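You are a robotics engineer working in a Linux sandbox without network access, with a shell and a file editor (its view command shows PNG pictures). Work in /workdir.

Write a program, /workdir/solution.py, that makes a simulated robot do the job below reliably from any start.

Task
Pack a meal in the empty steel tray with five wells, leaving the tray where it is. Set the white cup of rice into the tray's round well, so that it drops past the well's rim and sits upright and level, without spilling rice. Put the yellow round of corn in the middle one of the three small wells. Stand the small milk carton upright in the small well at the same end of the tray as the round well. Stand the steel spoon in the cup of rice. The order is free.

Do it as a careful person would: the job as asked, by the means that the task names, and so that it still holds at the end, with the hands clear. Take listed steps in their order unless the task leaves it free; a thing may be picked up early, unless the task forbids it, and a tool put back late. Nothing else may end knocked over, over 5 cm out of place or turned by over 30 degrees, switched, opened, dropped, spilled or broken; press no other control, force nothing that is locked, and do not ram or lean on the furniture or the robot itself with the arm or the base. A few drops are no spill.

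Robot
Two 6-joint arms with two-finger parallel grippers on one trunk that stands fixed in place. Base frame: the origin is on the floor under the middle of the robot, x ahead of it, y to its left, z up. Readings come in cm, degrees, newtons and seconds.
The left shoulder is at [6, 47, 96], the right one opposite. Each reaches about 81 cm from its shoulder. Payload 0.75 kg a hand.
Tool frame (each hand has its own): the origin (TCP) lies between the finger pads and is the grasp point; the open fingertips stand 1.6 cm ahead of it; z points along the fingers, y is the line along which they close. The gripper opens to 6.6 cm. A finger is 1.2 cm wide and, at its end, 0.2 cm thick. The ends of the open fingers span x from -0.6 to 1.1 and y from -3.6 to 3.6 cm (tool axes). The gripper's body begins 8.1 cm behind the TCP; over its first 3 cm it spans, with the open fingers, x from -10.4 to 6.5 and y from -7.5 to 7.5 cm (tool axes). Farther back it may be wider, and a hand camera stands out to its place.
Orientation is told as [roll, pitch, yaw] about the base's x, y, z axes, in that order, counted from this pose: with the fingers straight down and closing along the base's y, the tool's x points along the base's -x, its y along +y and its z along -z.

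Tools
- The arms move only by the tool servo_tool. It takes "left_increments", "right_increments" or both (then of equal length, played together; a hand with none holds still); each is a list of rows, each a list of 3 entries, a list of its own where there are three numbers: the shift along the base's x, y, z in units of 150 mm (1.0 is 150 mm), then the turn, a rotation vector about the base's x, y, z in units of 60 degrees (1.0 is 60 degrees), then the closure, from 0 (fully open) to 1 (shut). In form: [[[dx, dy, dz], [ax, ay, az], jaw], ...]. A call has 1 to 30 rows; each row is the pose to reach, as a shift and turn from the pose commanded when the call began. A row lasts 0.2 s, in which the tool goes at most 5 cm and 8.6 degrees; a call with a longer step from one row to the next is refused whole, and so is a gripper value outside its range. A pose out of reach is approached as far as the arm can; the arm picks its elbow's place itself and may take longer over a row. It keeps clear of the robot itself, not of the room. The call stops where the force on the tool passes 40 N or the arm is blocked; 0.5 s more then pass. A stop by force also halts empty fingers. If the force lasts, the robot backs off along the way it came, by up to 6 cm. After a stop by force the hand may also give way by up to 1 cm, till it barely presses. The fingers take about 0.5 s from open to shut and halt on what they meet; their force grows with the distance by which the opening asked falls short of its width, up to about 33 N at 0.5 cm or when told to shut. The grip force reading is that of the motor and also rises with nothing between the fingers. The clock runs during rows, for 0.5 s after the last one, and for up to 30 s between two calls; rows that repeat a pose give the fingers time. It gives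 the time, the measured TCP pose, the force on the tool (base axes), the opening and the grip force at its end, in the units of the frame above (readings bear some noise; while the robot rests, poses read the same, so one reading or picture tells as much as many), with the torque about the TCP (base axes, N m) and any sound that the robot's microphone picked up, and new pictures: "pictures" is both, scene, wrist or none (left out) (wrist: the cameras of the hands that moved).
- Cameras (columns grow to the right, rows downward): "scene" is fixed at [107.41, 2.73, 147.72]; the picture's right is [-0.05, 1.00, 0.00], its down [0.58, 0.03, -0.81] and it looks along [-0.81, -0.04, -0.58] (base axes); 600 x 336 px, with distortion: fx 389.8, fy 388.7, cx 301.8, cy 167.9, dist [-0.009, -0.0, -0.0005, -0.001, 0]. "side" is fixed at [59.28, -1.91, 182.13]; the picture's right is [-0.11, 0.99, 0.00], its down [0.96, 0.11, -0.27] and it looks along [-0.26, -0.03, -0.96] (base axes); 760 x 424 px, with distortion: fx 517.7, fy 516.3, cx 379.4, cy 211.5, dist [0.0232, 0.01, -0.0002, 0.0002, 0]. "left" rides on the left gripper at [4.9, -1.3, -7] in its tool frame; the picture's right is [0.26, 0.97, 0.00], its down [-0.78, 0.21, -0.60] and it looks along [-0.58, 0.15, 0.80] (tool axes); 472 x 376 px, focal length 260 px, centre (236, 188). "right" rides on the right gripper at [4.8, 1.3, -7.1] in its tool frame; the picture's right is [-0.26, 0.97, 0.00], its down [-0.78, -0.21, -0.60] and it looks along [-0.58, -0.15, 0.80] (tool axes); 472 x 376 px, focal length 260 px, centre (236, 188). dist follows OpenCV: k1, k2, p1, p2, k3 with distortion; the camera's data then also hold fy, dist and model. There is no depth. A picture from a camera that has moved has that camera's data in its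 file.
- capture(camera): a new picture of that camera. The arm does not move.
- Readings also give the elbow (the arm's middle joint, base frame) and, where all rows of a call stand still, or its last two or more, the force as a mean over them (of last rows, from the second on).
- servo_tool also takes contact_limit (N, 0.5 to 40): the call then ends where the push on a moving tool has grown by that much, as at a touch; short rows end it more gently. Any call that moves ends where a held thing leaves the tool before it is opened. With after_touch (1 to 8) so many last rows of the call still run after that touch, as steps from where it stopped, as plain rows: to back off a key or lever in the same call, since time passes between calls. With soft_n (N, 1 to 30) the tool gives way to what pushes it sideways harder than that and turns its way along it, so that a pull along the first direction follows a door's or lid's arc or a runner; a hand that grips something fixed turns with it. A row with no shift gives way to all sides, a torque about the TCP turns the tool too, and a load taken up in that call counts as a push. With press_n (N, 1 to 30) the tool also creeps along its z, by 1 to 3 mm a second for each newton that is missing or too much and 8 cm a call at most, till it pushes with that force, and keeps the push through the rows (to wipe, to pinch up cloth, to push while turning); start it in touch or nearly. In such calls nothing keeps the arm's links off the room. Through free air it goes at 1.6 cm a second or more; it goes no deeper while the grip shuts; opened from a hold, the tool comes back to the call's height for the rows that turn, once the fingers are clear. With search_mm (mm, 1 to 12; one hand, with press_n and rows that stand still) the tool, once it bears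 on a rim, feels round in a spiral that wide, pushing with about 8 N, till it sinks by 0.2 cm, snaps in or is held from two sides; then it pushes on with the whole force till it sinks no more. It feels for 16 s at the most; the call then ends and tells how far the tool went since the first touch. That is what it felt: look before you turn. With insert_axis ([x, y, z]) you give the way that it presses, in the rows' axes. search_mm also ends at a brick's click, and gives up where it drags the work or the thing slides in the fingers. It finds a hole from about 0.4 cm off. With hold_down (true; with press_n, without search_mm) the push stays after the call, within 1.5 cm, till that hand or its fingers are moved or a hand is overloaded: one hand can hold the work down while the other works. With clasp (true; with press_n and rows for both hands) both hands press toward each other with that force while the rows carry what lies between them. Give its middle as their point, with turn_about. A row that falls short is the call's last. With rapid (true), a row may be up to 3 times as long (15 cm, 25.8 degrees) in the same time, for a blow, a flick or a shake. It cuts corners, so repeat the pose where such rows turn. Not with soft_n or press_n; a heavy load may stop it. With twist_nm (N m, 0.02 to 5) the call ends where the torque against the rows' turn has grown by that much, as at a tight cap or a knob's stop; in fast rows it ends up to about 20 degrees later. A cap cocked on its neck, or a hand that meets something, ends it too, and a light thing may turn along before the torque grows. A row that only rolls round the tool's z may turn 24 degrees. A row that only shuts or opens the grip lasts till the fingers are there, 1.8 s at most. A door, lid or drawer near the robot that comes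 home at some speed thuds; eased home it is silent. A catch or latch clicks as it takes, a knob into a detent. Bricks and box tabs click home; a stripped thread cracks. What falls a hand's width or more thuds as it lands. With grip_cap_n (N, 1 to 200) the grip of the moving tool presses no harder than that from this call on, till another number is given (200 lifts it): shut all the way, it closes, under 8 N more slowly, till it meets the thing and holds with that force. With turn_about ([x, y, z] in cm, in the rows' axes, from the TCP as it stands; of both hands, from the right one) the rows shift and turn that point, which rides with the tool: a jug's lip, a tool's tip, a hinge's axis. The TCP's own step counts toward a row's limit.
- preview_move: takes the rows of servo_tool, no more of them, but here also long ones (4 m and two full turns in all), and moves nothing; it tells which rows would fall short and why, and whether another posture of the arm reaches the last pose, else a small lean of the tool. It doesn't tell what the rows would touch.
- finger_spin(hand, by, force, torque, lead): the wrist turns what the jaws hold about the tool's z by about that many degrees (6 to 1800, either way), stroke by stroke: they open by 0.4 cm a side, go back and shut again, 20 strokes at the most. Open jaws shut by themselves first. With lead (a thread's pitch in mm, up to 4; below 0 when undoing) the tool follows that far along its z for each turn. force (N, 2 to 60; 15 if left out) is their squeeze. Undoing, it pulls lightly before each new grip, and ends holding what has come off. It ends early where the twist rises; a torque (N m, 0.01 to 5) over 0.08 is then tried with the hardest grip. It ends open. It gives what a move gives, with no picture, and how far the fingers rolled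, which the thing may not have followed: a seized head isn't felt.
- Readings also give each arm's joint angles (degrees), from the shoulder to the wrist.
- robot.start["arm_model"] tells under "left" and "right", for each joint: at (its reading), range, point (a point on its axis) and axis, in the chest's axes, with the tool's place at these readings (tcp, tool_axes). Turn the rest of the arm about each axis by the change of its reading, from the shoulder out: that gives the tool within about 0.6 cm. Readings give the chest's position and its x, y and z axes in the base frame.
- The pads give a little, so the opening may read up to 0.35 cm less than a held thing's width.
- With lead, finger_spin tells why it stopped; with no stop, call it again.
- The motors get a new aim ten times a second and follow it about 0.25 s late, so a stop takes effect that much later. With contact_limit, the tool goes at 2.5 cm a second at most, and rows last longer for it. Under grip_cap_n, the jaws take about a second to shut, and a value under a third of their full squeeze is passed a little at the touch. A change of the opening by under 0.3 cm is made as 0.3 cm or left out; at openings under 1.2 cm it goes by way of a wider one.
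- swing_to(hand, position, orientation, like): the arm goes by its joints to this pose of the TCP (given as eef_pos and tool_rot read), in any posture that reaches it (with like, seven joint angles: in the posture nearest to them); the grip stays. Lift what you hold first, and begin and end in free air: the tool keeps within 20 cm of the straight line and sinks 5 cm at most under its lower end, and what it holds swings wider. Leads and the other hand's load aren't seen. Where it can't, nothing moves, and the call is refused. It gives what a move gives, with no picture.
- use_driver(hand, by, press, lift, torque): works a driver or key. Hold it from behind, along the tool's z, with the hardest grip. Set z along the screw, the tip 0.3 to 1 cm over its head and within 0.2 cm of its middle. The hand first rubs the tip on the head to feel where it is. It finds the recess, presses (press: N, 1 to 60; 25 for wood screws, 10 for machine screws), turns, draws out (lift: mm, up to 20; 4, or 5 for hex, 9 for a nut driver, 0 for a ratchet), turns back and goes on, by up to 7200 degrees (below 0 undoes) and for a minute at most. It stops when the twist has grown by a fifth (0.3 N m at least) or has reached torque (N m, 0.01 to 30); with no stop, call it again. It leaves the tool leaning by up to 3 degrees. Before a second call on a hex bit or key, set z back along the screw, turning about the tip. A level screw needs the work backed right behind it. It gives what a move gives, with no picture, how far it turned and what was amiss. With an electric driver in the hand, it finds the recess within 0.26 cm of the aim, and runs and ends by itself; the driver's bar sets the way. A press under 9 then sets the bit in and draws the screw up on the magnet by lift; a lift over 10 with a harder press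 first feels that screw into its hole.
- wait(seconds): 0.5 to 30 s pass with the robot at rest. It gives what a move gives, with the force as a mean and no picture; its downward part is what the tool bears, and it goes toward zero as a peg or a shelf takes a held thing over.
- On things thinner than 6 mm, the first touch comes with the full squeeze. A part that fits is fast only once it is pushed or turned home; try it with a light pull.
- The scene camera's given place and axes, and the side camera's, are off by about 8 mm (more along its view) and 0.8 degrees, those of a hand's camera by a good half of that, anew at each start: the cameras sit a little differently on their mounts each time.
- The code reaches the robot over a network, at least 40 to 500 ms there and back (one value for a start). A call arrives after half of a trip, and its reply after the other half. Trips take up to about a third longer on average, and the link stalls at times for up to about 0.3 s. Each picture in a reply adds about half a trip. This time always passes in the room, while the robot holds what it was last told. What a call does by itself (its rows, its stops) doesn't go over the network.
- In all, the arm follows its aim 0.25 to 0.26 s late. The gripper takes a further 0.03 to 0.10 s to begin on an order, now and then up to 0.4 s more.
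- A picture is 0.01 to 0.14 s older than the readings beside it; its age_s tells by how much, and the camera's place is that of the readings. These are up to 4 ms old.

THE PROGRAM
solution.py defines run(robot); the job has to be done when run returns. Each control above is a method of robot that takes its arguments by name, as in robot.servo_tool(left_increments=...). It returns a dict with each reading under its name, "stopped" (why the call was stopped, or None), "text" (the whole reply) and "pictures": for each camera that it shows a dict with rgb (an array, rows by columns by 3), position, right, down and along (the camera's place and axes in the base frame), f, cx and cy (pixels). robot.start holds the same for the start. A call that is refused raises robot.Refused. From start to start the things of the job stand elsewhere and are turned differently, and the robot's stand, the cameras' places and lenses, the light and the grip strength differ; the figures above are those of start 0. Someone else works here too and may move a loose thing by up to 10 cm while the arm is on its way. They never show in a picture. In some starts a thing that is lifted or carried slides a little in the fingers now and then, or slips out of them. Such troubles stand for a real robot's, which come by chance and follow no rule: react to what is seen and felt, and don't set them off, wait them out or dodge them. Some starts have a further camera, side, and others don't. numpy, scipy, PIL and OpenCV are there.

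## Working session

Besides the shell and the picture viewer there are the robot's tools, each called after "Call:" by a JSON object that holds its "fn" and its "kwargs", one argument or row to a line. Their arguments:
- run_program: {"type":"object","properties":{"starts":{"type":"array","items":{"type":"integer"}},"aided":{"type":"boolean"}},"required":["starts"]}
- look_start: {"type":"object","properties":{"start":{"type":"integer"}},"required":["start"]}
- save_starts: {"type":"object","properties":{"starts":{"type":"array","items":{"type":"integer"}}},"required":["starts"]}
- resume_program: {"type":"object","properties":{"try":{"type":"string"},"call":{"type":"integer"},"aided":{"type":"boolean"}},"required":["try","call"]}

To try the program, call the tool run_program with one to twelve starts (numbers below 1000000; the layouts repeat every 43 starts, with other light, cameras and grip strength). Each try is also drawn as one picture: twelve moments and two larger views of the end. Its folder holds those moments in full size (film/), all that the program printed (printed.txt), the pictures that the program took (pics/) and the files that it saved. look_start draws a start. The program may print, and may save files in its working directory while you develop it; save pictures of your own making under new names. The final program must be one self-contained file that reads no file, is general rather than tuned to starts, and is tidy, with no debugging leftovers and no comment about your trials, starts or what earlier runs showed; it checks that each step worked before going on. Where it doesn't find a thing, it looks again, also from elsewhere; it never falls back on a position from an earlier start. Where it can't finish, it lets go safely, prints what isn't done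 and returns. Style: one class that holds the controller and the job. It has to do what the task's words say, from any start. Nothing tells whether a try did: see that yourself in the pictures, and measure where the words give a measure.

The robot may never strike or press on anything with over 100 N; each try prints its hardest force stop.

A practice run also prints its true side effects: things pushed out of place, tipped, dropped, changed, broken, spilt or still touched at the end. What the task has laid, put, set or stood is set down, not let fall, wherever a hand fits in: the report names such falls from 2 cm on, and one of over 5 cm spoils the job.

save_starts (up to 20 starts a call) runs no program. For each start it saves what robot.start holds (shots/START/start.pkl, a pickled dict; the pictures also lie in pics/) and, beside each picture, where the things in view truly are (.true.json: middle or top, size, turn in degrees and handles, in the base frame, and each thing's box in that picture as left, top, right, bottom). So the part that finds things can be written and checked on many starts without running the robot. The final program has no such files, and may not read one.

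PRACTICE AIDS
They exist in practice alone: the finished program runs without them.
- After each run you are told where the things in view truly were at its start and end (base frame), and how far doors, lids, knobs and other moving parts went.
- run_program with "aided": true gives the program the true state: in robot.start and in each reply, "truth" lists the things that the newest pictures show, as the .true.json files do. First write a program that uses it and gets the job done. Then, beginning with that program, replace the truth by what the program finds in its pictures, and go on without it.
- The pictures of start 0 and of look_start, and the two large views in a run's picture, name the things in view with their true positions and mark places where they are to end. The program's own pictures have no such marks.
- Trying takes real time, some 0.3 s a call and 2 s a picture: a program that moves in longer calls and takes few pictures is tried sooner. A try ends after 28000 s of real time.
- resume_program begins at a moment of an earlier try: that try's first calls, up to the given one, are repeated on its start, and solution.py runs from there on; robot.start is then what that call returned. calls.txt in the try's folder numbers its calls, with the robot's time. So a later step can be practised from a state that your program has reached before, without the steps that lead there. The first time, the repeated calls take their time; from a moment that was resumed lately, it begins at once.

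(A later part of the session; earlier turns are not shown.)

```bash
cd /workdir; cat src/1_geometry.py src/2_shapes.py src/3_pictures.py
```

```text
"""Packs a meal: cup of rice, corn and milk carton into their wells, the spoon into the cup.

Lengths are in cm, angles in degrees, poses are 4x4 matrices in the base frame.
Things are found by fitting their known shapes to the edges and colours of the pictures.
Every picture of the tray also calibrates the cameras and the arms' joint readings.
"""
from contextlib import contextmanager, suppress
from types import SimpleNamespace as Record

import cv2
import numpy as np
from scipy.ndimage import median_filter, minimum_filter
from scipy.spatial.transform import Rotation

HANDS = ("left", "right")
COUNTER = 85.0


# ---------------------------------------------------------------- poses

def shift(x=0.0, y=0.0, z=0.0):
    xyz = np.stack(np.broadcast_arrays(x, y, z), -1)
    pose = np.tile(np.eye(4), xyz.shape[:-1] + (1, 1))
    pose[..., :3, 3] = xyz
    return pose


def spin(axis, angle):
    angle = np.radians(angle)
    i, j = {"x": (1, 2), "y": (2, 0), "z": (0, 1)}[axis]
    pose = np.tile(np.eye(4), np.shape(angle) + (1, 1))
    pose[..., i, i] = pose[..., j, j] = np.cos(angle)
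    pose[..., j, i] = np.sin(angle)
    pose[..., i, j] = -np.sin(angle)
    return pose


def pose_of(six):
    """Pose from a shift and a rotation vector."""
    six = np.asarray(six, float)
    pose = shift(*np.moveaxis(six[..., :3], -1, 0))
    turns = Rotation.from_rotvec(np.radians(six[..., 3:]).reshape(-1, 3))
    pose[..., :3, :3] = turns.as_matrix().reshape(six.shape[:-1] + (3, 3))
    return pose


def step_between(a, b):
    """Shift and rotation vector, in base axes, that take pose a to pose b."""
    turn = b[..., :3, :3] @ np.swapaxes(a[..., :3, :3], -1, -2)
    vector = Rotation.from_matrix(turn.reshape(-1, 3, 3)).as_rotvec()
    return np.concatenate([b[..., :3, 3] - a[..., :3, 3],
                           np.degrees(vector).reshape(turn.shape[:-1])], -1)


def stepped(pose, six):
    """The inverse of step_between: turn a pose about its own origin and shift it."""
    step = pose_of(six)
    moved = step @ pose
    moved[..., :3, 3] = pose[..., :3, 3] + step[..., :3, 3]
    return moved


def inverse(pose):
    return np.linalg.inv(pose)


def carry(pose, points):
    return points @ np.swapaxes(pose[..., :3, :3], -1, -2) + pose[..., None, :3, 3]


def standing(x, y, yaw=0.0, z=COUNTER):
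    return shift(x, y, z) @ spin("z", yaw)


def yaw_of(pose):
    return np.degrees(np.arctan2(pose[..., 1, 0], pose[..., 0, 0]))


def angle_from_up(direction):
    return np.degrees(np.arccos(np.clip(direction[..., 2], -1, 1)))


def turn_between(a, b):
    """The angle between the orientations of two poses."""
    return np.degrees(np.arccos(np.clip(((a[..., :3, :3] * b[..., :3, :3]).sum((-1, -2)) - 1) / 2, -1, 1)))


def wrap(angle):
    return (angle + 180) % 360 - 180


def norm(vectors):
    return np.linalg.norm(vectors, axis=-1)


def grid(*axes):
    """All combinations of the values, as one flat array for each axis."""
    return [a.ravel() for a in np.meshgrid(*axes, indexing="ij")]


# ---------------------------------------------------------------- the arms

SHOULDER = {"left": np.array([6.0, 47.0, 96.0]), "right": np.array([6.0, -47.0, 96.0])}
MIRROR = {"left": -1, "right": 1}
UPPER_ARM, FOREARM, HAND, ELBOW_CRANK = 30.59, 30.0, 20.0, 78.69
REACH = UPPER_ARM + FOREARM
JOINTS_LOW = np.array([-120, -100, 5, -115, 10, -168])
JOINTS_HIGH = np.array([120, 66, 175, 115, 121, 168])
JOINTS_END = np.array([173, 68, 176, 173, 123, 173])     # just short of the end stops
POINTING_DOWN = spin("y", 180)
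OPENING = 6.6
FINGERTIP = np.array([0.37, 0.0, 1.55])
PINCH = np.array([0.33, 0.0, 0.75])     # the middle of the fingers' hold
DOWN = np.array([0.0, 0.0, -1.0])


def other_hand(hand):
    return HANDS[hand == "left"]


def backed(tool, distance):
    return tool @ shift(z=-np.asarray(distance))


def lifted(pose, height):
    return shift(z=height) @ pose


def withdrawn(tool):
    return lifted(backed(tool, 6), 3)


def pointing(azimuth, tilt, roll=0.0):
    """Tool orientation whose fingers lean by tilt from straight down toward azimuth."""
    return spin("z", azimuth) @ spin("y", -np.asarray(tilt)) @ POINTING_DOWN @ spin("z", roll)


def forward(hand, joints):
    """Poses of the elbow, the wrist and the tool."""
    q = np.moveaxis(joints, -1, 0)
    m = MIRROR[hand]
    elbow = (shift(*SHOULDER[hand]) @ spin("z", m * q[0]) @ spin("y", q[1] - ELBOW_CRANK)
             @ shift(UPPER_ARM))
    wrist = elbow @ spin("y", q[2] - 90 + ELBOW_CRANK) @ shift(FOREARM)
    tool = (wrist @ spin("x", m * q[3]) @ spin("y", q[4]) @ spin("x", m * q[5])
            @ shift(HAND) @ spin("y", 90))
    return elbow, wrist, tool


def wrist_point(tool):
    return tool[..., :3, 3] - HAND * tool[..., :3, 2]


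def joints_for(hand, tool):
    """Joint angles for tool poses, and the reach that is to spare (below 0: not reachable)."""
    w = wrist_point(tool) - SHOULDER[hand]
    d = np.clip(norm(w), 1.0, REACH - 1e-3)
    azimuth = np.degrees(np.arctan2(w[..., 1], w[..., 0]))
    rise = np.arcsin(w[..., 2] / norm(w)) + np.arccos(
        (UPPER_ARM ** 2 + d ** 2 - FOREARM ** 2) / (2 * UPPER_ARM * d))
    bend = np.arccos((d ** 2 - UPPER_ARM ** 2 - FOREARM ** 2) / (2 * UPPER_ARM * FOREARM))
    r = spin("y", np.degrees(rise - bend)) @ spin("z", -azimuth) @ tool @ spin("y", -90)
    m = MIRROR[hand]
    joints = np.stack([m * azimuth, ELBOW_CRANK - np.degrees(rise),
                       np.degrees(bend) + 90 - ELBOW_CRANK,
                       m * np.degrees(np.arctan2(r[..., 1, 0], -r[..., 2, 0])),
                       np.degrees(np.arccos(np.clip(r[..., 0, 0], -1, 1))),
                       m * np.degrees(np.arctan2(r[..., 0, 1], r[..., 0, 2]))], -1)
    inside = np.minimum(joints - JOINTS_LOW, JOINTS_HIGH - joints).min(-1)
    return joints, np.minimum(REACH - 0.4 - norm(w), inside / 4)


def paced(path, pace):
    """One pose for each row along a finely sampled path: up to pace cm a row, less at its ends."""
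    steps = step_between(path[:-1], path[1:])
    effort = np.maximum(norm(steps[:, :3]) / pace, norm(steps[:, 3:]) / (2 * pace))
    effort = np.concatenate([[0], np.cumsum(effort)])
    count = int(effort[-1]) + (3 if effort[-1] > 1 else 1)
    speed = np.minimum(np.minimum(np.arange(1, count + 1), np.arange(count, 0, -1)), 3 if count > 4 else 1)
    marks = np.interp(np.cumsum(speed) / speed.sum() * effort[-1], effort, np.arange(len(path)))
    index = np.minimum(marks.astype(int), len(steps) - 1)
    return np.concatenate([stepped(path[index], steps[index] * (marks - index)[:, None]), path[-1:]])


def block(xs, ys, zs):
    return np.stack(grid(xs, ys, zs), -1)


def finger_points(width, side):
    """Corners of one finger's sections, from its tip back to the gripper's body."""
    rows = []
    for back in (0, 0.7, 1.4, 2.2, 3, 4, 5, 6.5, 8):
        flare = min(back, 6.5)
        xs = np.linspace(-0.12 - 0.37 * flare, 0.85 + 0.2 * flare + 0.03 * flare ** 2, 2 + (back > 2))
        ys = side * (width / 2 + np.array([0.1 * back, 0.25 + 0.42 * flare]))
        rows.append(block(xs, ys, [FINGERTIP[2] - back]))
    return np.vstack(rows)


HAND_PARTS = [block([-2.5, 0, 2.5], np.linspace(-7.8, 7.8, 8), [-8.1, -10.5]),    # rail
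              block([4, 6.6], [-2.8, 0, 2.8], [-7.2, -9.7]),                      # camera
              block([-10.6, -8, -5.5], [-2.7, 0, 2.7], [-10.5, -14.5]),           # motor
              block([-3.2, 3.2], [-3.2, 3.2], [-12.5, -15, -17.5, -20])]          # wrist


def finger_edges(width):
    """The edges of the fingers' ends that the hand's own camera sees."""
    lines = []
    for side in (-1, 1):
        y = width / 2
        for a, b in (((-0.11, y, 1.556), (0.84, y, 1.556)),
                     ((-0.11, y, 1.556), (-1.2, y + 0.28, -1.444)),
                     ((0.84, y + 0.24, 1.556), (1.445, y + 1.54, -1.444))):
            lines.append(line_edge(np.multiply(a, (1, side, 1)), np.multiply(b, (1, side, 1)), 0.2))
    return np.vstack(lines)


# ---------------------------------------------------------------- shapes
# An edge is an array of rows (point, direction) in the thing's own frame, whose origin is
# the middle of its base.

def line_edge(a, b, step=0.4):
    a, b = np.asarray(a, float), np.asarray(b, float)
    count = max(1, round(norm(b - a) / step))
    points = a + (np.arange(count)[:, None] + 0.5) / count * (b - a)
    return np.hstack([points, np.tile((b - a) / norm(b - a), (count, 1))])


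def oval_edge(x, y, z, a, b, step=0.4, start=0.0, end=360.0):
    count = max(1, round(np.radians(end - start) * (a + b) / 2 / step))
    t = np.radians(start + (np.arange(count) + 0.5) / count * (end - start))
    along = np.stack([-a * np.sin(t), b * np.cos(t), 0 * t], -1)
    points = np.stack([x + a * np.cos(t), y + b * np.sin(t), z + 0 * t], -1)
    return np.hstack([points, along / norm(along)[:, None]])


def rounded_edge(x, y, half_x, half_y, radius, z, step=0.6):
    parts = []
    corners = np.array([(1, 1), (-1, 1), (-1, -1), (1, -1)]) * (half_x - radius, half_y - radius)
    for k, out in enumerate(np.array([(0, 1), (-1, 0), (0, -1), (1, 0)]) * radius):
        a, b = corners[k] + (x, y), corners[(k + 1) % 4] + (x, y)
        parts.append(oval_edge(*a, z, radius, radius, step, 90 * k, 90 * k + 90))
        if norm(b - a) > step:
            parts.append(line_edge((*(a + out), z), (*(b + out), z), step))
    return np.vstack(parts)


TRAY_HALF = (10.8, 14.8)
TRAY_LIP, TRAY_DECK, TRAY_FLOOR = 4.6, 4.3, 0.3
WELLS = {"round": (4.6, -8.6, 5.05, 5.05, 5.05),        # x, y, half sizes and corner radius
         "middle": (-5.4, 0.0, 4.3, 4.3, 1.9),          # of each well's mouth
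         "corner": (-5.4, -9.3, 4.3, 4.4, 1.9),
         "spare": (-5.4, 9.3, 4.3, 4.4, 1.9),
         "large": (4.6, 5.4, 5.1, 8.3, 1.9)}
WELL_TAPER = 0.25
WELL_EDGES = np.vstack([rounded_edge(*well, TRAY_DECK) for well in WELLS.values()])
TRAY_EDGES = np.vstack([WELL_EDGES, rounded_edge(0, 0, *TRAY_HALF, 1.8, 4.5)])

CUP_HEIGHT, CUP_INSIDE, CUP_FLANGE, CUP_BASE = 7.0, 4.05, 5.4, 3.4
CORN_HEIGHT, CORN_RADIUS = 3.6, 2.4
CARTON = np.array([4.0, 3.2, 9.5])
SPOON_END = 7.6                 # the bowl's tip lies at +x, the handle's end at -x
THINGS = ("corn", "cup", "carton", "spoon")

CUP_EDGES = np.vstack([oval_edge(0, 0, CUP_HEIGHT, CUP_INSIDE, CUP_INSIDE),
                       oval_edge(0, 0, CUP_HEIGHT - 0.2, CUP_FLANGE, CUP_FLANGE)])
CORN_EDGES = np.vstack([oval_edge(0, 0, z, r, r, 0.3) for z in (0, CORN_HEIGHT) for r in (1.07, 2.33)])
CARTON_CORNERS = block((-0.5, 0.5), (-0.5, 0.5), (0, 1)) * CARTON
CARTON_EDGES = np.vstack([line_edge(a, b, 0.25 if a[2] == b[2] > 0 else 0.5)
                          for k, a in enumerate(CARTON_CORNERS) for b in CARTON_CORNERS[:k] if (a != b).sum() == 1])
SPOON_EDGES = np.vstack([oval_edge(5.0, 0, 0.75, 2.62, 1.78, 0.25, -165, 165),
                         line_edge((-7.5, -0.6, 0.2), (-7.5, 0.6, 0.2), 0.25),
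                         *(line_edge((-7.3, side * 0.7, 0.2), (2.2, side * 0.3, 0.65)) for side in (-1, 1))])

# What is bolted to the counter, as boxes from the near corner of the cup sealer's foot.
SEALER = np.array([((0, -22, 0), (33, 0, 2.8)), ((0, -37.5, 0), (20.5, -20, 13.5)),
                   ((23.5, -20.5, 0), (33, -1.5, 22))])
FIXTURES = np.vstack([SEALER, [((-3, -28, 2), (0, -23, 6)), ((24.5, -19, 21), (33.5, -3, 31)),
                               ((7.5, -16, 12), (24.5, -6, 27)), ((9.5, -13, 27), (17.5, -9, 37)),
                               ((9.5, -17, 36.5), (13.5, -5, 40.5)),
                               ((0, 63, 0), (8.5, 75, 2.5)), ((7.5, 60.5, 0), (30.5, 77.5, 15.5))]])
COUNTER_FRONT = -21.5


def slab_distance(across, along):
    return np.hypot(np.maximum(across, 0), np.maximum(along, 0)) + np.minimum(np.maximum(across, along), 0)


def rounded_distance(p, x, y, half_x, half_y, radius):
    return slab_distance(abs(p[..., 0] - x) - half_x + radius, abs(p[..., 1] - y) - half_y + radius) - radius


def box_distance(p, low, high):
    out = np.maximum(low - p, p - high)
    return slab_distance(slab_distance(out[..., 0], out[..., 1]), out[..., 2])


def tray_distance(p):
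    z = p[..., 2]
    mouth = np.min([rounded_distance(p, *well) for well in WELLS.values()], 0)
    to_wall = -mouth - WELL_TAPER * np.clip(TRAY_DECK - z, 0, None)
    inside = np.minimum(slab_distance(to_wall, z - TRAY_DECK), z - TRAY_FLOOR)
    outline = rounded_distance(p, 0, 0, *TRAY_HALF, 1.8)
    return np.where(mouth < 0, inside, slab_distance(outline, z - np.where(outline > -0.8, TRAY_LIP, TRAY_DECK)))


def distance_to(name, p):
    """Signed distance from points, given in a thing's own frame, to that thing."""
    if name == "tray":
        return tray_distance(p)
    if name == "carton":
        return box_distance(p, CARTON * (-0.5, -0.5, 0), CARTON * (0.5, 0.5, 1))
    if name == "spoon":
        return np.minimum(box_distance(p, (-SPOON_END, -0.6, 0), (2.4, 0.6, 0.7)),
                          box_distance(p, (2.4, -1.8, 0), (SPOON_END, 1.8, 0.8)))
    r, z = norm(p[..., :2]), p[..., 2]
    if name == "corn":
        return slab_distance(r - CORN_RADIUS, abs(z - CORN_HEIGHT / 2) - CORN_HEIGHT / 2)
    wall = slab_distance(abs(r - CUP_BASE + 0.1 - 0.125 * z) - 0.12, abs(z - 3.5) - 3.5)
    flange = slab_distance(np.maximum(CUP_INSIDE - r, r - CUP_FLANGE), abs(z - 6.4) - 0.6)
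    return np.minimum(np.minimum(wall, flange), slab_distance(r - CUP_BASE, abs(z - 1.5) - 1.5))


def hull_points(name):
    """Points on a thing's surface, in its own frame."""
    if name == "carton":
        return block((-2, 2), (-1.6, 1.6), np.linspace(0, CARTON[2], 5))
    if name == "spoon":
        return np.vstack([block(np.linspace(-SPOON_END, SPOON_END, 9), [0], [0.3]), block([5], (-1.8, 1.8), [0.3])])
    rings = {"cup": ((CUP_BASE, 0), (3.8, 3), (CUP_FLANGE, 6.5)),
             "corn": ((CORN_RADIUS, 0), (CORN_RADIUS, CORN_HEIGHT))}[name]
    return np.vstack([oval_edge(0, 0, z, r, r, 1.5)[:, :3] for r, z in rings])


def own_edges(name, eye):
    """A thing's edges that it doesn't hide itself from an eye in its own frame."""
    if name in ("cup", "spoon"):
        return CUP_EDGES if name == "cup" else SPOON_EDGES
    edge = CARTON_EDGES
    if name == "corn":
        spread = np.arccos(CORN_RADIUS / max(norm(eye[:2]), CORN_RADIUS))
        sides = [CORN_RADIUS * np.array([np.cos(a), np.sin(a)])
                 for a in np.arctan2(eye[1], eye[0]) + np.array([-spread, spread])]
        edge = np.vstack([CORN_EDGES, *(line_edge((*p, 0), (*p, CORN_HEIGHT), 0.3) for p in sides)])
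    toward = eye - edge[:, :3]
    return edge[distance_to(name, edge[:, :3] + 0.7 * toward / norm(toward)[:, None]) > -0.03]


def coloured_points(name, eye):
    """Points of a thing that have its colour and face an eye in its own frame."""
    if name == "carton":
        points = block(np.linspace(-1.4, 1.4, 5), (-1.6, 1.6), (0.5, 1.5, 2.5))
    else:
        rings = {"corn": ((0, 1.7), (1.2, CORN_RADIUS), (2.4, CORN_RADIUS), (CORN_HEIGHT, 1.7)),
                 "cup": ((CUP_HEIGHT, 4.7), (5.8, 3.85))}[name]
        points = np.vstack([oval_edge(0, 0, z, r, r, 0.8)[:, :3] for z, r in rings])
    toward = eye - points
    return points[distance_to(name, points + toward / norm(toward)[:, None]) > 0.25]


def first_part(name, edge):
    """Splits a thing's edges in two parts, both of which must show for it to be believed."""
    if name == "spoon":
        return edge[:, 0] > 2.3
    if name == "cup":
        return norm(edge[:, :2]) < 4.7
    return abs(edge[:, 3]) > 0.7


# ---------------------------------------------------------------- pictures
# A view is a record of one picture: its lens, its camera's pose and the maps drawn from it.

def camera_pose(picture):
    u, _, v = np.linalg.svd(np.array([picture[k] for k in ("right", "down", "along")], float).T)
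    pose = shift(*picture["position"])
    pose[:3, :3] = u @ v
    return pose


def make_view(name, picture):
    rgb = np.asarray(picture["rgb"])[..., :3].astype(np.float32) / 255
    smooth = cv2.GaussianBlur(np.sqrt(rgb + 0.02), (0, 0), 0.8)
    gx, gy = cv2.Sobel(smooth, -1, 1, 0) / 8, cv2.Sobel(smooth, -1, 0, 1) / 8
    # Edges are kept with their angle doubled, so that it doesn't matter which side is brighter.
    edges = np.dstack([(gx * gx - gy * gy).mean(2), (2 * gx * gy).mean(2)])
    strength = np.sqrt(norm(edges)) + 1e-6
    angle = np.arctan2(edges[..., 1], edges[..., 0]) / 2
    faint = 0.004 + 1.5 * np.percentile(strength[rgb.min(2) < 0.95], 40)
    crest = cv2.Canny(*((strength * f(angle) * 1e4).astype(np.int16) for f in (np.cos, np.sin)),
                      faint * 4e3, faint * 6e3, L2gradient=True) > 0
    lines = edges * (crest / (strength ** 2 + faint ** 2))[..., None]
    return Record(name=name, rgb=rgb, edges=edges, lines=lines.astype(np.float32), faint=faint,
                  given=camera_pose(picture), pose=camera_pose(picture),
                  focal=np.array([picture["f"], picture.get("fy", picture["f"])], float),
                  centre=np.array([picture["cx"], picture["cy"]], float),
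                  lens=picture.get("dist", (0,) * 5), free=np.ones(rgb.shape[:2], np.float32), tray_fit=0.0)


def ramp(value, width):
    """Goes from 0 to 1 as the value passes zero."""
    return np.clip(value / width + 0.5, 0, 1)


def colour_mask(view, colour):
    """How surely each pixel has this colour, from 0 to 1."""
    hue, saturation, value = cv2.split(cv2.cvtColor(view.rgb, cv2.COLOR_RGB2HSV))
    if colour == "white":
        return ramp(0.35 - saturation, 0.1) * ramp(value - 0.38, 0.1)
    middle, spread, vivid, bright = {"orange": (10, 14, 0.45, 0.12), "yellow": (50, 14, 0.3, 0.12),
                                     "blue": (213, 18, 0.38, 0.12), "any": (0, 360, 0.27, 0.2)}[colour]
    return ramp(spread - abs(wrap(hue - middle)), 4) * ramp(saturation - vivid, 0.15) * ramp(value - bright, 0.05)


def project(view, points):
    """Pixels and depths of points in the base frame."""
    p = (points - view.pose[:3, 3]) @ view.pose[:3, :3]
    depth = np.maximum(p[..., 2], 0.05)
    x, y = p[..., 0] / depth, p[..., 1] / depth
    if any(view.lens):
        k1, k2, p1, p2, k3 = view.lens
        r2 = np.minimum(x * x + y * y, 2.0)
        gain = 1 + r2 * (k1 + r2 * (k2 + r2 * k3))
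        x, y = (x * gain + 2 * p1 * x * y + p2 * (r2 + 2 * x * x),
                y * gain + 2 * p2 * x * y + p1 * (r2 + 2 * y * y))
    return np.stack([x, y], -1) * view.focal + view.centre, depth


def sample(image, pixels):
    """The image's values at the pixels; zero outside it."""
    shape = pixels.shape[:-1]
    count = int(np.prod(shape))
    padded = np.zeros((count // 1024 + 1, 1024, 2), np.float32)
    padded.reshape(-1, 2)[:count] = np.clip(pixels.reshape(-1, 2), -9999, 9999)
    values = cv2.remap(image, padded, None, cv2.INTER_LINEAR)
    return values.reshape(-1, *image.shape[2:])[:count].reshape(shape + image.shape[2:])


def cover(view, points, margin=0):
    """Marks the outline of the points as hidden in the view."""
    pixels, depth = project(view, points)
    pixels = np.clip(pixels[depth > 1.5], -3000, 3000).astype(np.int32)
    if len(pixels) > 2:
        outline = cv2.convexHull(pixels)
        cv2.fillConvexPoly(view.free, outline, 0)
        if margin:
            cv2.polylines(view.free, [outline], True, 0, 2 * margin)


def cropped(view, points):
    """A copy of the view with all but the outline of the points hidden."""
    outside = Record(**{**vars(view), "free": np.ones_like(view.free)})
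    cover(outside, points)
    return Record(**{**vars(view), "free": view.free * (1 - outside.free)})


def project_edges(view, pose, edge):
    """A thing's edges in the picture: base points, pixels, depths, unit normals and foreshortening."""
    points = carry(pose, edge[:, :3])
    pixels, depth = project(view, points)
    along = project(view, carry(pose, edge[:, :3] + 0.02 * edge[:, 3:]))[0] - pixels
    length = norm(along) + 1e-9
    normal = np.stack([along[..., 1], -along[..., 0]], -1) / length[..., None]
    return points, pixels, depth, normal, np.minimum(length * depth / (0.016 * view.focal[0]), 1)


def doubled(normal):
    x, y = normal[..., 0], normal[..., 1]
    return np.stack([x * x - y * y, 2 * x * y], -1)


def pixels_per_cm(view, pose):
    return view.focal[0] / norm(pose[..., :3, 3].reshape(-1, 3).mean(0) - view.pose[:3, 3])


def edge_support(view, poses, edge, slack):
    """For each pose and edge point: its agreement with the picture, and how well it is in sight."""
    blur = float(np.clip(slack * pixels_per_cm(view, poses), 1.0, 12.0))
    field = cv2.GaussianBlur(view.lines * view.free[..., None], (0, 0), blur) * 2.5 * blur
    field /= np.maximum(norm(field), 1)[..., None]
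    _, pixels, _, normal, broadside = project_edges(view, poses, edge)
    values = sample(np.dstack([field, view.free]), pixels) * broadside[..., None]
    return (values[..., :2] * doubled(normal)).sum(-1), values[..., 2]


def fit_edges(sights, pose, covariance, slacks, start=None):
    """Moves a pose, within its covariance, till the edges of each (view, edge) lie on the picture's.

    Returns the step (as for stepped) and its covariance. slacks are the widths, in cm, within
    which edges are sought, round by round.
    """
    step = np.zeros(6) if start is None else np.array(start, float)
    prior = np.linalg.inv(covariance + 1e-8 * np.eye(6))
    offsets = np.linspace(-2.5, 2.5, 31)
    window = np.exp(-offsets ** 2 / 2)
    for slack in np.repeat(slacks, 3):
        now = stepped(pose, step)
        information, pull = prior.copy(), -prior @ step
        for view, edge in sights:
            points, pixels, depth, normal, broadside = project_edges(view, now, edge)
            width = np.maximum(slack * view.focal[0] / depth, 1.0)
            probes = pixels[:, None] + (width[:, None] * offsets)[..., None] * normal[:, None]
            square = np.maximum((sample(view.edges, probes) * doubled(normal)[:, None]).sum(-1), 0)
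            clear = 2 * view.faint
            response = square / (np.sqrt(square) + 2 * clear) / clear * window * sample(view.free, probes)
            miss = width * (response @ offsets) / (response.sum(1) + 1e-9)
            found = response.sum(1) / window.sum() * np.sqrt(width)
            weight = found / (found + 0.5) * sample(view.free, pixels) * broadside / (3 * width ** 2)
            ray = (points - view.pose[:3, 3]) @ view.pose[:3, :3] / depth[:, None]
            across = np.column_stack([normal, -(normal * ray[:, :2]).sum(1)]) @ view.pose[:3, :3].T
            across *= view.focal[0] / depth[:, None]
            slope = np.hstack([across, np.radians(np.cross(points - now[:3, 3], across))])
            information += slope.T @ (slope * weight[:, None])
            pull += slope.T @ (weight * miss)
        step = step + 1.3 * np.linalg.solve(information, pull)
    return step, np.linalg.inv(information)


def likeliest(fits):
    """The best of some (pose, likeness) pairs."""
    return max(fits, key=lambda fit: fit[1])


def surprise(steps, covariance):
    """The squared length of steps, counted in spreads."""
    return (steps @ np.linalg.inv(covariance + 1e-8 * np.eye(6)) * steps).sum(-1)


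def scatter(covariance, count):
    """Steps that fill a covariance, the first of them zero."""
    values, axes = np.linalg.eigh(covariance)
    draws = np.random.default_rng(0).standard_normal((count, 6))
    draws[0] = 0
    return draws * np.sqrt(np.maximum(values, 0)) @ axes.T


CELL = 0.25
MAP_X, MAP_Y = np.meshgrid(np.arange(22, 92, CELL), np.arange(-62, 54, CELL), indexing="ij")


def map_points(z):
    return np.dstack([MAP_X, MAP_Y, np.full_like(MAP_X, z)])


def cells_near(pose, radius):
    return np.hypot(MAP_X - pose[0, 3], MAP_Y - pose[1, 3]) < radius


def edge_map(view, z):
    """The view's edges laid out on the level plane at height z, and what of it is in sight."""
    pixels, _ = project(view, map_points(z))
    free = sample(cv2.erode(view.free, np.ones((5, 5)), borderValue=0), pixels)
    source = cv2.GaussianBlur(np.sqrt(view.rgb + 0.02), (0, 0), 0.7)
    flat = sample(source, pixels)
    gx, gy = cv2.Sobel(flat, -1, 0, 1) / 8, cv2.Sobel(flat, -1, 1, 0) / 8
    edges = np.dstack([(gx * gx - gy * gy).mean(2), (2 * gx * gy).mean(2)])
    return edges * (free / (norm(edges) + (2 * view.faint) ** 2))[..., None], free


def match_map(field, edge, yaws, slack):
    """Agreement of a flat outline with an edge map, for each yaw and cell."""
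    field = cv2.GaussianBlur(field.astype(np.float32), (0, 0), slack / CELL)
    half = int(norm(edge[:, :2]).max() / CELL) + 2
    scores = []
    for yaw in yaws:
        turn = spin("z", yaw)[:2, :2]
        cells = np.round(edge[:, :2] @ turn.T / CELL).astype(int) + half
        pattern = np.zeros((2 * half + 1, 2 * half + 1, 2), np.float32)
        np.add.at(pattern, tuple(cells.T), -doubled(edge[:, 3:5] @ turn.T) / len(edge))
        scores.append(sum(cv2.filter2D(field[..., k], -1, pattern[..., k], borderType=cv2.BORDER_CONSTANT)
                          for k in (0, 1)))
    return np.array(scores)


def peaks(scores, yaws, count, apart):
    """The best cells of match_map that lie apart: (x, y, yaw, score) for each."""
    best, which = scores.max(0), scores.argmax(0)
    found = []
    for _ in range(count):
        cell = np.unravel_index(best.argmax(), best.shape)
        found.append((MAP_X[cell], MAP_Y[cell], yaws[which[cell]], best[cell]))
        best[np.hypot(MAP_X - MAP_X[cell], MAP_Y - MAP_Y[cell]) < apart] = -np.inf
    return found
```

```bash
cd /workdir; ls runs | tail -30; ls runs/030_start144; cat rep.py; cat devrun.py; cat final.py; cat harness.py
```

```text
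028_start115
028_start86
028_start89
028_start92
028_start96
028_start99
029_start115
029_start129
029_start130
029_start131
029_start133
029_start134
029_start136
029_start137
029_start138
029_start140
029_start141
029_start96
030_start142
030_start143
030_start144
030_start145
030_start146
030_start147
030_start148
030_start149
030_start150
030_start151
030_start152
030_start153
calls.txt
film
film.png
log.pkl
looks.pkl
out.txt
pics
printed.txt
solution.py
"""rep.py runs... : what was unusual in these runs, and the true end state"""
from dv import *
import sys,re
def endstate(log):
    T={}
    for n,kw,r in log:
        for t in r.get('truth') or []: T[t['name']]=t
    if not T: return ''
    s=''
    for n,w in (('corn','middle small well'),('cup','round well'),('carton','corner well')):
        t=T[KEY[n]]; w=T['left meal tray '+w]; s+=f"{n[:4]} {norm(np.subtract(t['centre'][:2],w['top'][:2])):.1f} z{t['centre'][2]} t{t['tilt']}|"
    t=T[KEY['spoon']]; s+=f"spoon r{norm(np.subtract(t['centre'][:2],T[KEY['cup']]['centre'][:2])):.1f} z{t['centre'][2]} t{t['tilt']}"
    return s
for run in sorted(sys.argv[1:],key=srun):
    log=pickle.load(open(run+'/log.pkl','rb')); L=open(run+'/out.txt').read().split('\n')
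    lik=[float(l.split()[-1]) for l in L if ' believe ' in l]
    print('==',run[5:],endstate(log),'minlik',min(lik or [0]),L[-3][:40] if len(L)>2 else '',L[-2])
    for l in L[:-3]:
        if re.search('Setback|doubt| stop |Trace|Error|  File',l): print('  ',l[:200])
        elif ' at put ' in l or ' at grip ' in l:
            v=np.array(re.search(r'\[([^\]]*)\]',l[l.index(']')+1:])[1].split(),float)
            if norm(v[:3])>0.9: print('  ',l[:120])
        elif ' load ' in l:
            v=np.array(re.findall(r'\[([^\]]*)\]',l)[-1].split(),float)
            if norm(v[:3])>1.3 or norm(v[3:])>10: print('  ',l[:170])
"""development: the program with a log"""
import meal, harness, time, sys, pickle, numpy as np
from meal import *
np.set_printoptions(precision=2,suppress=True,linewidth=170)
KEY={'cup':'rice measuring cup','corn':'corn round','carton':'small plain milk carton','spoon':'tasting spoon','tray':'steel meal tray'}
def fmt(m,name,x):
    if isinstance(x,Record):
        return f"{x.hand} m{x.margin:.2f} pick{x.pick[:3,3]} t{angle_from_up(-x.pick[:3,2]):.0f} put{x.put[:3,3]} t{angle_from_up(-x.put[:3,2]):.0f} e{x.early} {'RELAY' if x.spot is not None else ''}"
    if isinstance(x,np.ndarray) and x.shape==(4,4):
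        c=carry(x,np.array([[0,0,{'cup':3.5,'corn':1.8,'carton':4.75,'spoon':0.3,'tray':2.3}[name]]]))[0]
        s=f"{c} y{yaw_of(x):.0f} t{angle_from_up(x[:3,2]):.0f}"
        t=m.robot.truth.get(KEY[name])
        if t: s+=f" TRUE d{c-t['centre']} y{t['yaw']:.0f} t{t.get('tilt')}"
        return s
    if isinstance(x,(float,np.floating)): return f'{x:.2f}'
    return str(x)
class Logged(MealPacker):
    def log(s,tag,name,*what):
        print(f"[{getattr(s.robot,'k',None) if isinstance(s.robot,harness.Replay) else len(s.robot.log)-1} t{s.readings['t']:.0f}]",tag,name,*[fmt(s,name,x) for x in what],flush=True)
    out=None
    def dump(s,kind,name,pose,views,**kw):
        if s.out is None: s.out=[]
        s.out.append(dict(kind=kind,k=s.robot.k if isinstance(s.robot,harness.Replay) else len(s.robot.log)-1,name=name,pose=pose,poses=dict(s.poses),station=s.station,views=[slim(v) for v in views],truth=s.robot.truth.get(KEY[name]),
            all_truth=dict(s.robot.truth),tools={h:s.tool(h) for h in HANDS},held=dict(s.held),**kw))
    def fit_thing(s,name,guess,views,spread):
        f=super().fit_thing(name,guess,views,spread)
        if sys._getframe(1).f_code.co_name=='adjust': s.dump('adjust',name,f[0],views,prior=guess)
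        return f
    def fit_settled(s,name,views):
        f=super().fit_settled(name,views); s.dump('settled',name,f[0],views); return f
    def fit_load(s,n,tool,pose,views):
        f=super().fit_load(n,tool,pose,views); s.dump("load",n,f[0],views,prior=pose,tool=tool,lik=f[1]); return f
    def search(s,name,views,within=True):
        f=super().search(name,views,within)
        if within is True: s.dump('search',name,f[0],views)
        return f
def slim(v):
    if not hasattr(v,'png'): v.png=cv2.imencode('.png',(v.rgb*255+.5).astype(np.uint8))[1]
    return dict(name=v.name,rgb=v.png,pose=v.pose,focal=v.focal,centre=v.centre,lens=v.lens,free=np.packbits(v.free>0.5))
def finish(m):
    t=time.process_time()
    try: m.pack()
    finally: pickle.dump(m.out,open('looks.pkl','wb'))
    print('cpu',round(time.process_time()-t),'t',m.readings['t'])
def job(r): finish(Logged(r))

class Fooled(Logged):
    """believes things elsewhere, as if someone had moved them"""
    done=None; modes=()
    def fool(s,name):
        rng=np.random.default_rng(int(abs(s.poses[name][0,3])*1000))
        for _ in range(100):
            a=rng.uniform(0,6.28); d=rng.uniform(3,10); p=stepped(s.poses[name],(d*np.cos(a),d*np.sin(a),0,0,0,rng.uniform(-20,20)))
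            pts=carry(p,hull_points(name))
            if s.distance(pts,(name,'counter')).min()>2 and p[0,3]>s.station[0]+COUNTER_FRONT+2:
                print('FOOL',name,step_between(s.poses[name],p)); s.poses[name]=p; return
    def choose_plan(s,names):
        s.done=s.done or set()
        if 'move' in s.modes and names[0] not in s.done: s.done.add(names[0]); s.fool(names[0])
        return super().choose_plan(names)
    def hover(s,hand,spot):
        name=s.held[hand][0]
        if 'tray' in s.modes and spot is None and ('tray',name) not in s.done:
            s.done.add(('tray',name)); T=s.poses['tray']; rng=np.random.default_rng(int(T[0,3]*1000))
            a=rng.uniform(1.5,4.7); d=rng.uniform(2,8); N=stepped(T,(d*np.cos(a),d*np.sin(a),0,0,0,rng.uniform(-15,15))); D=N@inverse(T)
            print('FOOL tray',step_between(T,N))
            for n in [n for n in THINGS if s.in_place(n)]+['tray']: s.poses[n]=D@s.poses[n]
            s.tray_found_at=D@s.tray_found_at
        if 'drop' in s.modes and name in ('corn','carton') and ('drop',name) not in s.done:
            s.done.add(('drop',name)); tool=s.tool(hand); best=None
            for sign in (1,-1):
                a=sign*(60 if name=='corn' else 45)
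                goal=lifted(stepped(tool,(0,0,0,*(a*tool[:3,1]))),-2.5 if name=='corn' else -3.5)
                sc=min(joints_for(hand,goal[None])[1][0],s.body_room(hand,goal[None])[0])
                if best is None or sc>best[0]: best=sc,goal
            print('DROP',name,best[0])
            if best[0]>0.5:
                s.creep(hand,best[1]); s.grip(hand,OPENING); raise Setback('dropped on purpose')
        return super().hover(hand,spot)
def fooled(modes):
    def job(r):
        m=Fooled(r); m.modes=modes; finish(m)
    return job
import re
s=open('meal.py').read()
s=s.replace('''    def log(self, *what):
        pass

''','')
s=''.join(l for l in s.splitlines(True) if 'self.log(' not in l)
open('final_solution.py','w').write(s)
import ast
t=ast.parse(s)
names=[n.id for n in ast.walk(t) if isinstance(n,ast.Name) and isinstance(n.ctx,ast.Load)]+[n.attr for n in ast.walk(t) if isinstance(n,ast.Attribute) and isinstance(n.ctx,ast.Load)]
for n in ast.walk(t):
    if isinstance(n,ast.FunctionDef):
        if n.name not in names and n.name not in('run','__init__'): print('unused def',n.name)
        loads={x.id for x in ast.walk(n) if isinstance(x,ast.Name) and isinstance(x.ctx,ast.Load)}
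        for x in ast.walk(n):
            if isinstance(x,ast.Name) and isinstance(x.ctx,ast.Store) and x.id not in loads and x.id!='_': print('unused local',n.name,x.id)
        for a in n.args.args:
            if a.arg not in loads and a.arg!='self': print('unused arg',n.name,a.arg)
for n in t.body:
    if isinstance(n,ast.Assign):
        for x in ast.walk(n.targets[0]):
            if isinstance(x,ast.Name) and x.id not in names: print('unused const',x.id)
for n in ast.walk(t):
    if isinstance(n,ast.Attribute) and isinstance(n.ctx,ast.Store) and n.attr not in names: print('unused attr',n.attr)
L=s.split('\n'); print(len(L),'lines; longer than 120:',[(i+1,len(l)) for i,l in enumerate(L) if len(l)>120])
"""development: records a run, and replays it"""
import pickle, sys, cv2, numpy as np, traceback, time
def pack(rep):
    d=dict(rep); d['pictures']={n:{**p,'rgb':cv2.imencode('.png',np.asarray(p['rgb']))[1]} for n,p in (rep.get('pictures') or {}).items()}; return d
def unpack(rep):
    d=dict(rep); d['pictures']={n:{**p,'rgb':cv2.imdecode(p['rgb'],1)} for n,p in rep['pictures'].items()}; return d
class Recorder:
    def __init__(s,robot,drop=()):
        s.r=robot; s.start=dict(robot.start); s.Refused=robot.Refused
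        s.start['pictures']={n:p for n,p in s.start['pictures'].items() if n not in drop}
        s.log=[('start',{},pack(s.start))]; s.truth={}; s.note(s.start)
    def note(s,rep):
        for t in rep.get('truth') or []: s.truth[t['name']]=t
    def __getattr__(s,name):
        def call(**kw):
            rep=getattr(s.r,name)(**kw); s.log.append((name,kw,pack(rep))); s.note(rep); return rep
        return call
    def save(s): pickle.dump(s.log,open('log.pkl','wb'))
class End(BaseException): pass
class Replay:
    class Refused(Exception): pass
    def __init__(s,path,drop=()):
        s.log=pickle.load(open(path+'/log.pkl','rb')); s.start=unpack(s.log[0][2]); s.k=0; s.truth={}; s.note(s.start)
        s.start['pictures']={n:p for n,p in s.start['pictures'].items() if n not in drop}
    note=Recorder.note
    def next(s,name,**kw):
        s.k+=1
        if s.k>=len(s.log) or s.log[s.k][0]!=name or kw.get('camera')!=s.log[s.k][1].get('camera'): raise End(s.k)
        rep=unpack(s.log[s.k][2]); s.note(rep); return rep
    def __getattr__(s,name): return lambda **kw: s.next(name,**kw)
def record(robot,job,drop=()):
    r=Recorder(robot,drop); out=sys.stdout; sys.stdout=open('out.txt','w')
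    try: job(r)
    except Exception: traceback.print_exc(file=sys.stdout); print('CRASH',traceback.format_exc()[-300:],file=out)
    finally: r.save(); sys.stdout.close(); sys.stdout=out
```

```bash
cd /workdir; python rep.py runs/030* runs/029* 2>&1 | tail -80
```

```text
== 029_start96  minlik 0.43 The meal is packed. cpu 62 t 380.7
== 029_start115  minlik 0.4 The meal is packed. cpu 64 t 405.0
   [81 t160] load cup [ 38.82 -19.72  95.8 ] y1 t12 0.64 [ 0.4  -0.61  0.2   9.41  2.87  2.32] 1.56
   [167 t303] doubt spoon [32.42  0.96 85.33] y-75 t0 0.28
   Setback: the spoon is no longer where it was.
== 029_start129  minlik 0.43 The meal is packed. cpu 54 t 389.6
   [152 t279] load carton [35.12 11.84 97.03] y93 t12 0.31 [ -1.15  -0.29  -1.24   1.15 -10.53   0.65] 3.81
== 029_start130  minlik 0.45 The meal is packed. cpu 46 t 386.1
== 029_start131  minlik 0.4 The meal is packed. cpu 43 t 313.2
== 029_start133  minlik 0.35 The meal is packed. cpu 56 t 427.9
   Setback: the spoon is not in the right hand.
== 029_start134  minlik 0.42 The meal is packed. cpu 50 t 358.9
== 029_start136  minlik 0.39 The meal is packed. cpu 44 t 336.9
== 029_start137  minlik 0.39 The meal is packed. cpu 58 t 428.1
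   [29 t72] doubt spoon [ 33.6  -10.65  85.39] y94 t0 0.35
== 029_start138  minlik 0.43 The meal is packed. cpu 44 t 340.1
   [157 t320] at put spoon [-0.61  0.42 -1.87 -0.3  -0.86  0.07] 4.70
== 029_start140  minlik 0.45 The meal is packed. cpu 47 t 297.3
== 029_start141  minlik 0.41 The meal is packed. cpu 46 t 316.3
== 030_start142  minlik 0.33 The meal is packed. cpu 47 t 351.4
   [70 t163] load cup [ 43.91 -33.93  93.53] y3 t36 0.40 [ -0.29   4.6    1.9  -34.26   3.18 -16.01] 1.62
   [71 t169] stop right fell short of its aim [ 28.8   6.5  97.5  20.8  46.2 175. ]
   Setback: the right arm fell short of its aim.
== 030_start143  minlik 0.36 The meal is packed. cpu 46 t 325.7
   [74 t153] load cup [ 38.16 -25.66  95.23] y-2 t13 0.50 [ 0.01 -1.02  0.79 10.65  1.58  0.82] 1.44
== 030_start144  minlik 0.33 The meal is packed. cpu 47 t 346.9
   [162 t316] load spoon [ 61.04 -16.66 100.32] y-90 t83 0.36 [ -0.31  -0.15   1.92  -0.09 -15.81  -1.11] 1.23
   [170 t331] at put spoon [-0.3  -0.81 -1.62  0.79 -0.48 -0.33] 1.00
== 030_start145  minlik 0.45 The meal is packed. cpu 48 t 331.4
== 030_start146  minlik 0.43 The meal is packed. cpu 51 t 348.3
== 030_start147  minlik 0.33 The meal is packed. cpu 63 t 443.8
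   [97 t195] stop right stopped in row 7 (right hand): the held thing left the tool; the commanded pose is now the [ 16.6  33.   55.    2.7  92.9 -87.9]
   Setback: the right arm stopped in row 7 (right hand): the held thing left the tool.
   [189 t360] stop right stopped in row 10 (right hand): the held thing left the tool; the commanded pose is now th [ 58.6  34.4  35.8  -6.2 122.7 -33.2]
   Setback: the right arm stopped in row 10 (right hand): the held thing left the tool.
== 030_start148  minlik 0.35 The meal is packed. cpu 41 t 304.6
== 030_start149  minlik 0.47 The meal is packed. cpu 73 t 396.3
   [109 t236] load cup [ 37.51 -10.18  92.28] y-1 t13 0.60 [-1.16 -1.02  1.37  7.35 -2.42  5.88] 1.29
   [110 t242] stop left stopped in row 22 (left hand): the held thing left the tool; the commanded pose is now the [  39.2   48.2   36.6  -21.6   56.9 -139.5]
   Setback: the left arm stopped in row 22 (left hand): the held thing left the tool.
== 030_start150  minlik 0.48 The meal is packed. cpu 47 t 349.5
   [68 t144] stop right stopped in row 9 (right hand): the held thing left the tool; the commanded pose is now the [ 42.6 -13.1 123.7 -36.3  65.1 -92.6]
   Setback: the right arm stopped in row 9 (right hand): the held thing left the tool.
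== 030_start151  minlik 0.44 The meal is packed. cpu 47 t 394.8
== 030_start152  minlik 0.46 The meal is packed. cpu 46 t 331.7
   [73 t165] load cup [ 57.8  -24.03  94.04] y2 t7 0.46 [ 0.01 -0.52  1.42  8.05  2.81  2.07] 1.36
   [84 t186] at put cup [ 0.18  0.12  0.88  0.35 -0.89  0.54] 1.50
== 030_start153  minlik 0.43 The meal is packed. cpu 47 t 392.6
```

```bash
cd /workdir; for r in runs/029* runs/030*; do echo -n "$r  "; grep -E "believe spoon" $r/out.txt | tail -1 | tr '\n' ' '; grep -E "at put spoon" $r/out.txt | tail -1; done; sed -n '/plan spoon/,$p' runs/030_start144/out.txt | cut -c1-200
```

```text
runs/029_start115  [215 t397] believe spoon [56.56 19.63 93.06] y-140 t126 0.84 [208 t389] at put spoon [-0.02  0.09  0.14 -0.05 -0.28  0.43] 6.20
runs/029_start129  [206 t381] believe spoon [46.34 -4.2  93.81] y1 t75 0.51 [199 t370] at put spoon [ 0.26 -0.05  0.07 -0.1  -0.91 -0.14] 7.90
runs/029_start130  [164 t376] believe spoon [36.77  1.41 93.35] y-7 t114 0.62 [157 t364] at put spoon [ 0.05  0.14 -0.23  0.08 -0.56  0.72] 7.40
runs/029_start131  [165 t304] believe spoon [ 58.08 -11.42  93.4 ] y42 t105 0.41 [157 t291] at put spoon [ 0.21 -0.35 -0.58 -0.03 -0.68 -0.29] 8.00
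runs/029_start133  [196 t418] believe spoon [ 50.64 -11.56  93.27] y162 t112 0.63 [189 t409] at put spoon [-0.28 -0.04 -0.34 -0.29 -0.36  0.04] 6.30
runs/029_start134  [200 t351] believe spoon [ 54.74 -18.8   93.59] y149 t103 0.42 [192 t337] at put spoon [-0.03 -0.03  0.14  0.08 -0.44 -0.17] 5.90
runs/029_start136  [171 t328] believe spoon [46.37 -0.7  93.82] y-10 t115 0.67 [163 t316] at put spoon [ 0.16  0.01  0.3  -0.39 -0.72  0.31] 8.20
runs/029_start137  [195 t419] believe spoon [ 58.62 -17.29  93.27] y162 t122 0.83 [188 t408] at put spoon [-0.09 -0.04 -0.08 -0.13 -0.28  0.23] 6.00
runs/029_start138  [164 t331] believe spoon [52.67  0.72 92.01] y174 t55 0.58 [157 t320] at put spoon [-0.61  0.42 -1.87 -0.3  -0.86  0.07] 4.70
runs/029_start140  [165 t290] believe spoon [43.71 -4.89 92.81] y169 t124 0.66 [158 t280] at put spoon [ 0.12 -0.22 -0.56  0.17 -0.31 -0.23] 6.20
runs/029_start141  [172 t309] believe spoon [43.1   0.93 93.86] y-11 t113 0.66 [164 t297] at put spoon [ 0.02  0.12  0.07 -0.07 -1.12  0.41] 7.90
runs/029_start96  [203 t372] believe spoon [ 66.6  -11.79  93.6 ] y-14 t108 0.76 [195 t360] at put spoon [-0.01  0.08  0.33 -0.3  -0.62  0.28] 8.80
runs/030_start142  [155 t344] believe spoon [45.14 -3.35 93.42] y-22 t115 0.41 [149 t331] at put spoon [ 0.1   0.11 -0.04 -0.11 -1.08  0.57] 8.10
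runs/030_start143  [161 t318] believe spoon [45.59 -0.44 93.46] y-77 t67 0.49 [154 t305] at put spoon [-0.08 -0.21  0.01  0.18 -0.29  0.09] 6.20
runs/030_start144  [176 t341] believe spoon [ 60.34 -18.84  91.9 ] y-102 t39 0.53 [170 t331] at put spoon [-0.3  -0.81 -1.62  0.79 -0.48 -0.33] 1.00
runs/030_start145  [157 t323] believe spoon [ 53.71 -10.87  92.61] y155 t60 0.76 [151 t313] at put spoon [-0.21 -0.06 -0.38  0.06 -0.44 -0.55] 8.00
runs/030_start146  [178 t341] believe spoon [58.01 -7.56 93.72] y1 t113 0.58 [172 t330] at put spoon [ 0.1   0.2   0.03 -0.02 -0.56  0.55] 8.20
runs/030_start147  [230 t438] believe spoon [47.85 -4.81 93.03] y-78 t125 0.56 [224 t429] at put spoon [ 0.21 -0.05 -0.25  0.39 -0.68 -0.17] 7.10
runs/030_start148  [148 t298] believe spoon [49.76 13.87 93.85] y32 t70 0.57 [142 t289] at put spoon [ 0.08  0.2   0.01 -0.15 -0.61  0.25] 8.20
runs/030_start149  [183 t388] believe spoon [58.93  4.29 93.69] y11 t69 0.67 [177 t377] at put spoon [ 0.19  0.21 -0.43 -0.53 -0.56  0.47] 7.00
runs/030_start150  [174 t342] believe spoon [55.55  2.09 93.03] y-66 t73 0.62 [167 t330] at put spoon [ 0.17 -0.17 -0.2  -0.84  0.08  0.49] 6.50
runs/030_start151  [180 t387] believe spoon [50.34 -5.   93.79] y-7 t71 0.53 [173 t374] at put spoon [ 0.15  0.2  -0.22 -0.34 -0.64  0.53] 8.50
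runs/030_start152  [156 t324] believe spoon [42.61 -7.37 93.39] y-27 t113 0.56 [149 t312] at put spoon [-0.02 -0.05  0.27 -0.1  -0.43 -0.1 ] 8.50
runs/030_start153  [178 t386] believe spoon [ 63.08 -16.99  93.1 ] y74 t118 0.75 [172 t373] at put spoon [ 0.18  0.24 -0.45  0.86  0.4  -0.09] 8.40
[143 t273] plan spoon right m1.00 pick[36.31 -2.93 86.55] t0 put[ 61.09 -17.07  99.55] t70 e0.0 
[146 t282] rival spoon [35.1  -1.79 85.3 ] y-93 t0 0.30
[146 t282] believe spoon [36.83 -9.12 85.29] y-85 t0 0.33
[149 t289] rival spoon [34.64  0.35 85.3 ] y-98 t0 0.26
[149 t289] believe spoon [36.79 -9.04 85.28] y-85 t0 0.36
[154 t302] at grip spoon [-0.01 -0.08  0.02  0.09 -0.32 -0.04]
[155 t304] shut spoon 1.23 24.60
[158 t306] load spoon [36.74 -9.68 91.98] y-84 t5 0.38 [ 0.47 -0.02 -0.12 -0.09  2.32 -0.32] 1.23
[162 t316] load spoon [ 61.04 -16.66 100.32] y-90 t83 0.36 [ -0.31  -0.15   1.92  -0.09 -15.81  -1.11] 1.23
[162 t316] put plan spoon right m1.00 pick[ 60.77 -17.21 107.55] t70 put[ 61.05 -16.98 100.32] t57 e0.0 
[170 t331] at put spoon [-0.3  -0.81 -1.62  0.79 -0.48 -0.33] 1.00
[176 t341] believe corn [63.09 -9.14 87.1 ] y-31 t0 0.45
[176 t341] believe cup [ 60.19 -22.34  89.11] y34 t0 0.59
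[176 t341] believe carton [ 54.79 -13.82  90.36] y29 t0 0.44
[176 t341] believe spoon [ 60.34 -18.84  91.9 ] y-102 t39 0.53
The meal is packed.
cpu 47 t 346.9
```

```bash
cd /workdir; sed -n '/plan spoon/,$p' runs/029_start138/out.txt | cut -c1-200; sed -n '/plan spoon/,$p' runs/030_start147/out.txt | cut -c1-200
```

```text
[127 t254] plan spoon left m1.00 pick[37.26  3.97 86.56] t0 put[54.62 -0.12 99.55] t70 e0.0 
[130 t266] rival spoon [35.31 10.2  85.3 ] y-91 t0 0.18
[130 t266] believe spoon [34.34 -1.55 85.28] y-120 t0 0.43
[133 t273] rival spoon [36.83  4.14 85.3 ] y-78 t0 0.31
[133 t273] believe spoon [34.37 -1.5  85.2 ] y-119 t0 0.48
[138 t287] at grip spoon [ 0.12 -0.05  0.22  0.05  0.05 -0.05]
[139 t289] shut spoon 1.22 21.80
[143 t291] load spoon [34.08 -1.56 91.37] y-120 t3 0.48 [ 0.4  -0.09 -0.39  0.28  3.33  0.45] 1.22
[148 t303] load spoon [ 53.76   0.45 101.17] y171 t74 0.46 [-0.3  -0.04  0.33 -0.02 -2.15 -0.18] 1.22
[148 t303] put plan spoon left m1.00 pick[ 54.05   0.44 107.78] t75 put[54.38 -0.1  99.71] t71 e0.0 
[157 t320] at put spoon [-0.61  0.42 -1.87 -0.3  -0.86  0.07] 4.70
[164 t331] believe corn [57.67 10.39 87.39] y-60 t0 0.56
[164 t331] believe cup [48.81  0.89 89.11] y0 t0 0.53
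[164 t331] believe carton [48.7  10.33 90.15] y-0 t0 0.44
[164 t331] believe spoon [52.67  0.72 92.01] y174 t55 0.58
The meal is packed.
cpu 44 t 340.1
[169 t317] plan spoon right m1.00 pick[32.69 -7.61 86.52] t15 put[48.37 -4.08 97.07] t55 e0.0 
[173 t329] rival spoon [29.86 -7.48 85.3 ] y78 t0 0.23
[173 t329] believe spoon [ 32.48 -11.4   85.24] y-93 t0 0.49
[177 t337] rival spoon [30.28 -0.69 85.3 ] y-89 t0 0.28
[177 t337] believe spoon [ 32.48 -10.94  85.18] y-93 t0 0.33
[184 t352] at grip spoon [-0.01 -0.09  0.2  -0.    0.28 -0.07]
[185 t354] shut spoon 1.01 23.70
[188 t356] load spoon [ 32.27 -11.24  92.11] y-94 t2 0.55 [ 0.13 -0.1  -0.12  0.09 -1.27  0.45] 1.01
[189 t360] stop right stopped in row 10 (right hand): the held thing left the tool; the commanded pose is now th [ 58.6  34.4  35.8  -6.2 122.7 -33.2]
Setback: the right arm stopped in row 10 (right hand): the held thing left the tool.
[198 t372] believe spoon [35.23 -1.21 85.32] y-55 t0 0.56
[198 t372] plan spoon left m1.00 pick[32.41  2.87 86.69] t30 put[41.72 -7.41 97.53] t80 e0.0 
[201 t383] rival spoon [35.27 -1.1  85.29] y-55 t0 0.49
[201 t383] believe spoon [35.29 -1.12 85.26] y-55 t0 0.50
[205 t390] rival spoon [35.42 -1.2  85.34] y-55 t0 0.55
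[205 t390] believe spoon [35.32 -1.11 85.47] y-55 t0 0.59
[210 t402] at grip spoon [ 0.36 -0.34  0.02 -0.71 -0.51  0.48]
[211 t404] shut spoon 1.06 22.40
[214 t407] load spoon [34.83 -0.78 91.97] y-57 t2 0.52 [-0.16  0.11 -0.43 -0.13 -4.14  2.46] 1.04
[218 t418] load spoon [ 44.48  -7.26 100.95] y-11 t110 0.43 [ 0.    0.18  0.2  -0.26  2.78 -1.32] 1.04
[218 t418] put plan spoon left m1.00 pick[ 41.83  -6.81 104.67] t81 put[42.03 -7.47 97.08] t80 e0.0 
[224 t429] at put spoon [ 0.21 -0.05 -0.25  0.39 -0.68 -0.17] 7.10
[230 t438] believe corn [60.23 -2.97 87.52] y11 t0 0.51
[230 t438] believe cup [48.28 -8.53 89.31] y6 t0 0.65
[230 t438] believe carton [52.16  0.61 90.57] y153 t0 0.44
[230 t438] believe spoon [47.85 -4.81 93.03] y-78 t125 0.56
The meal is packed.
cpu 63 t 443.8
```

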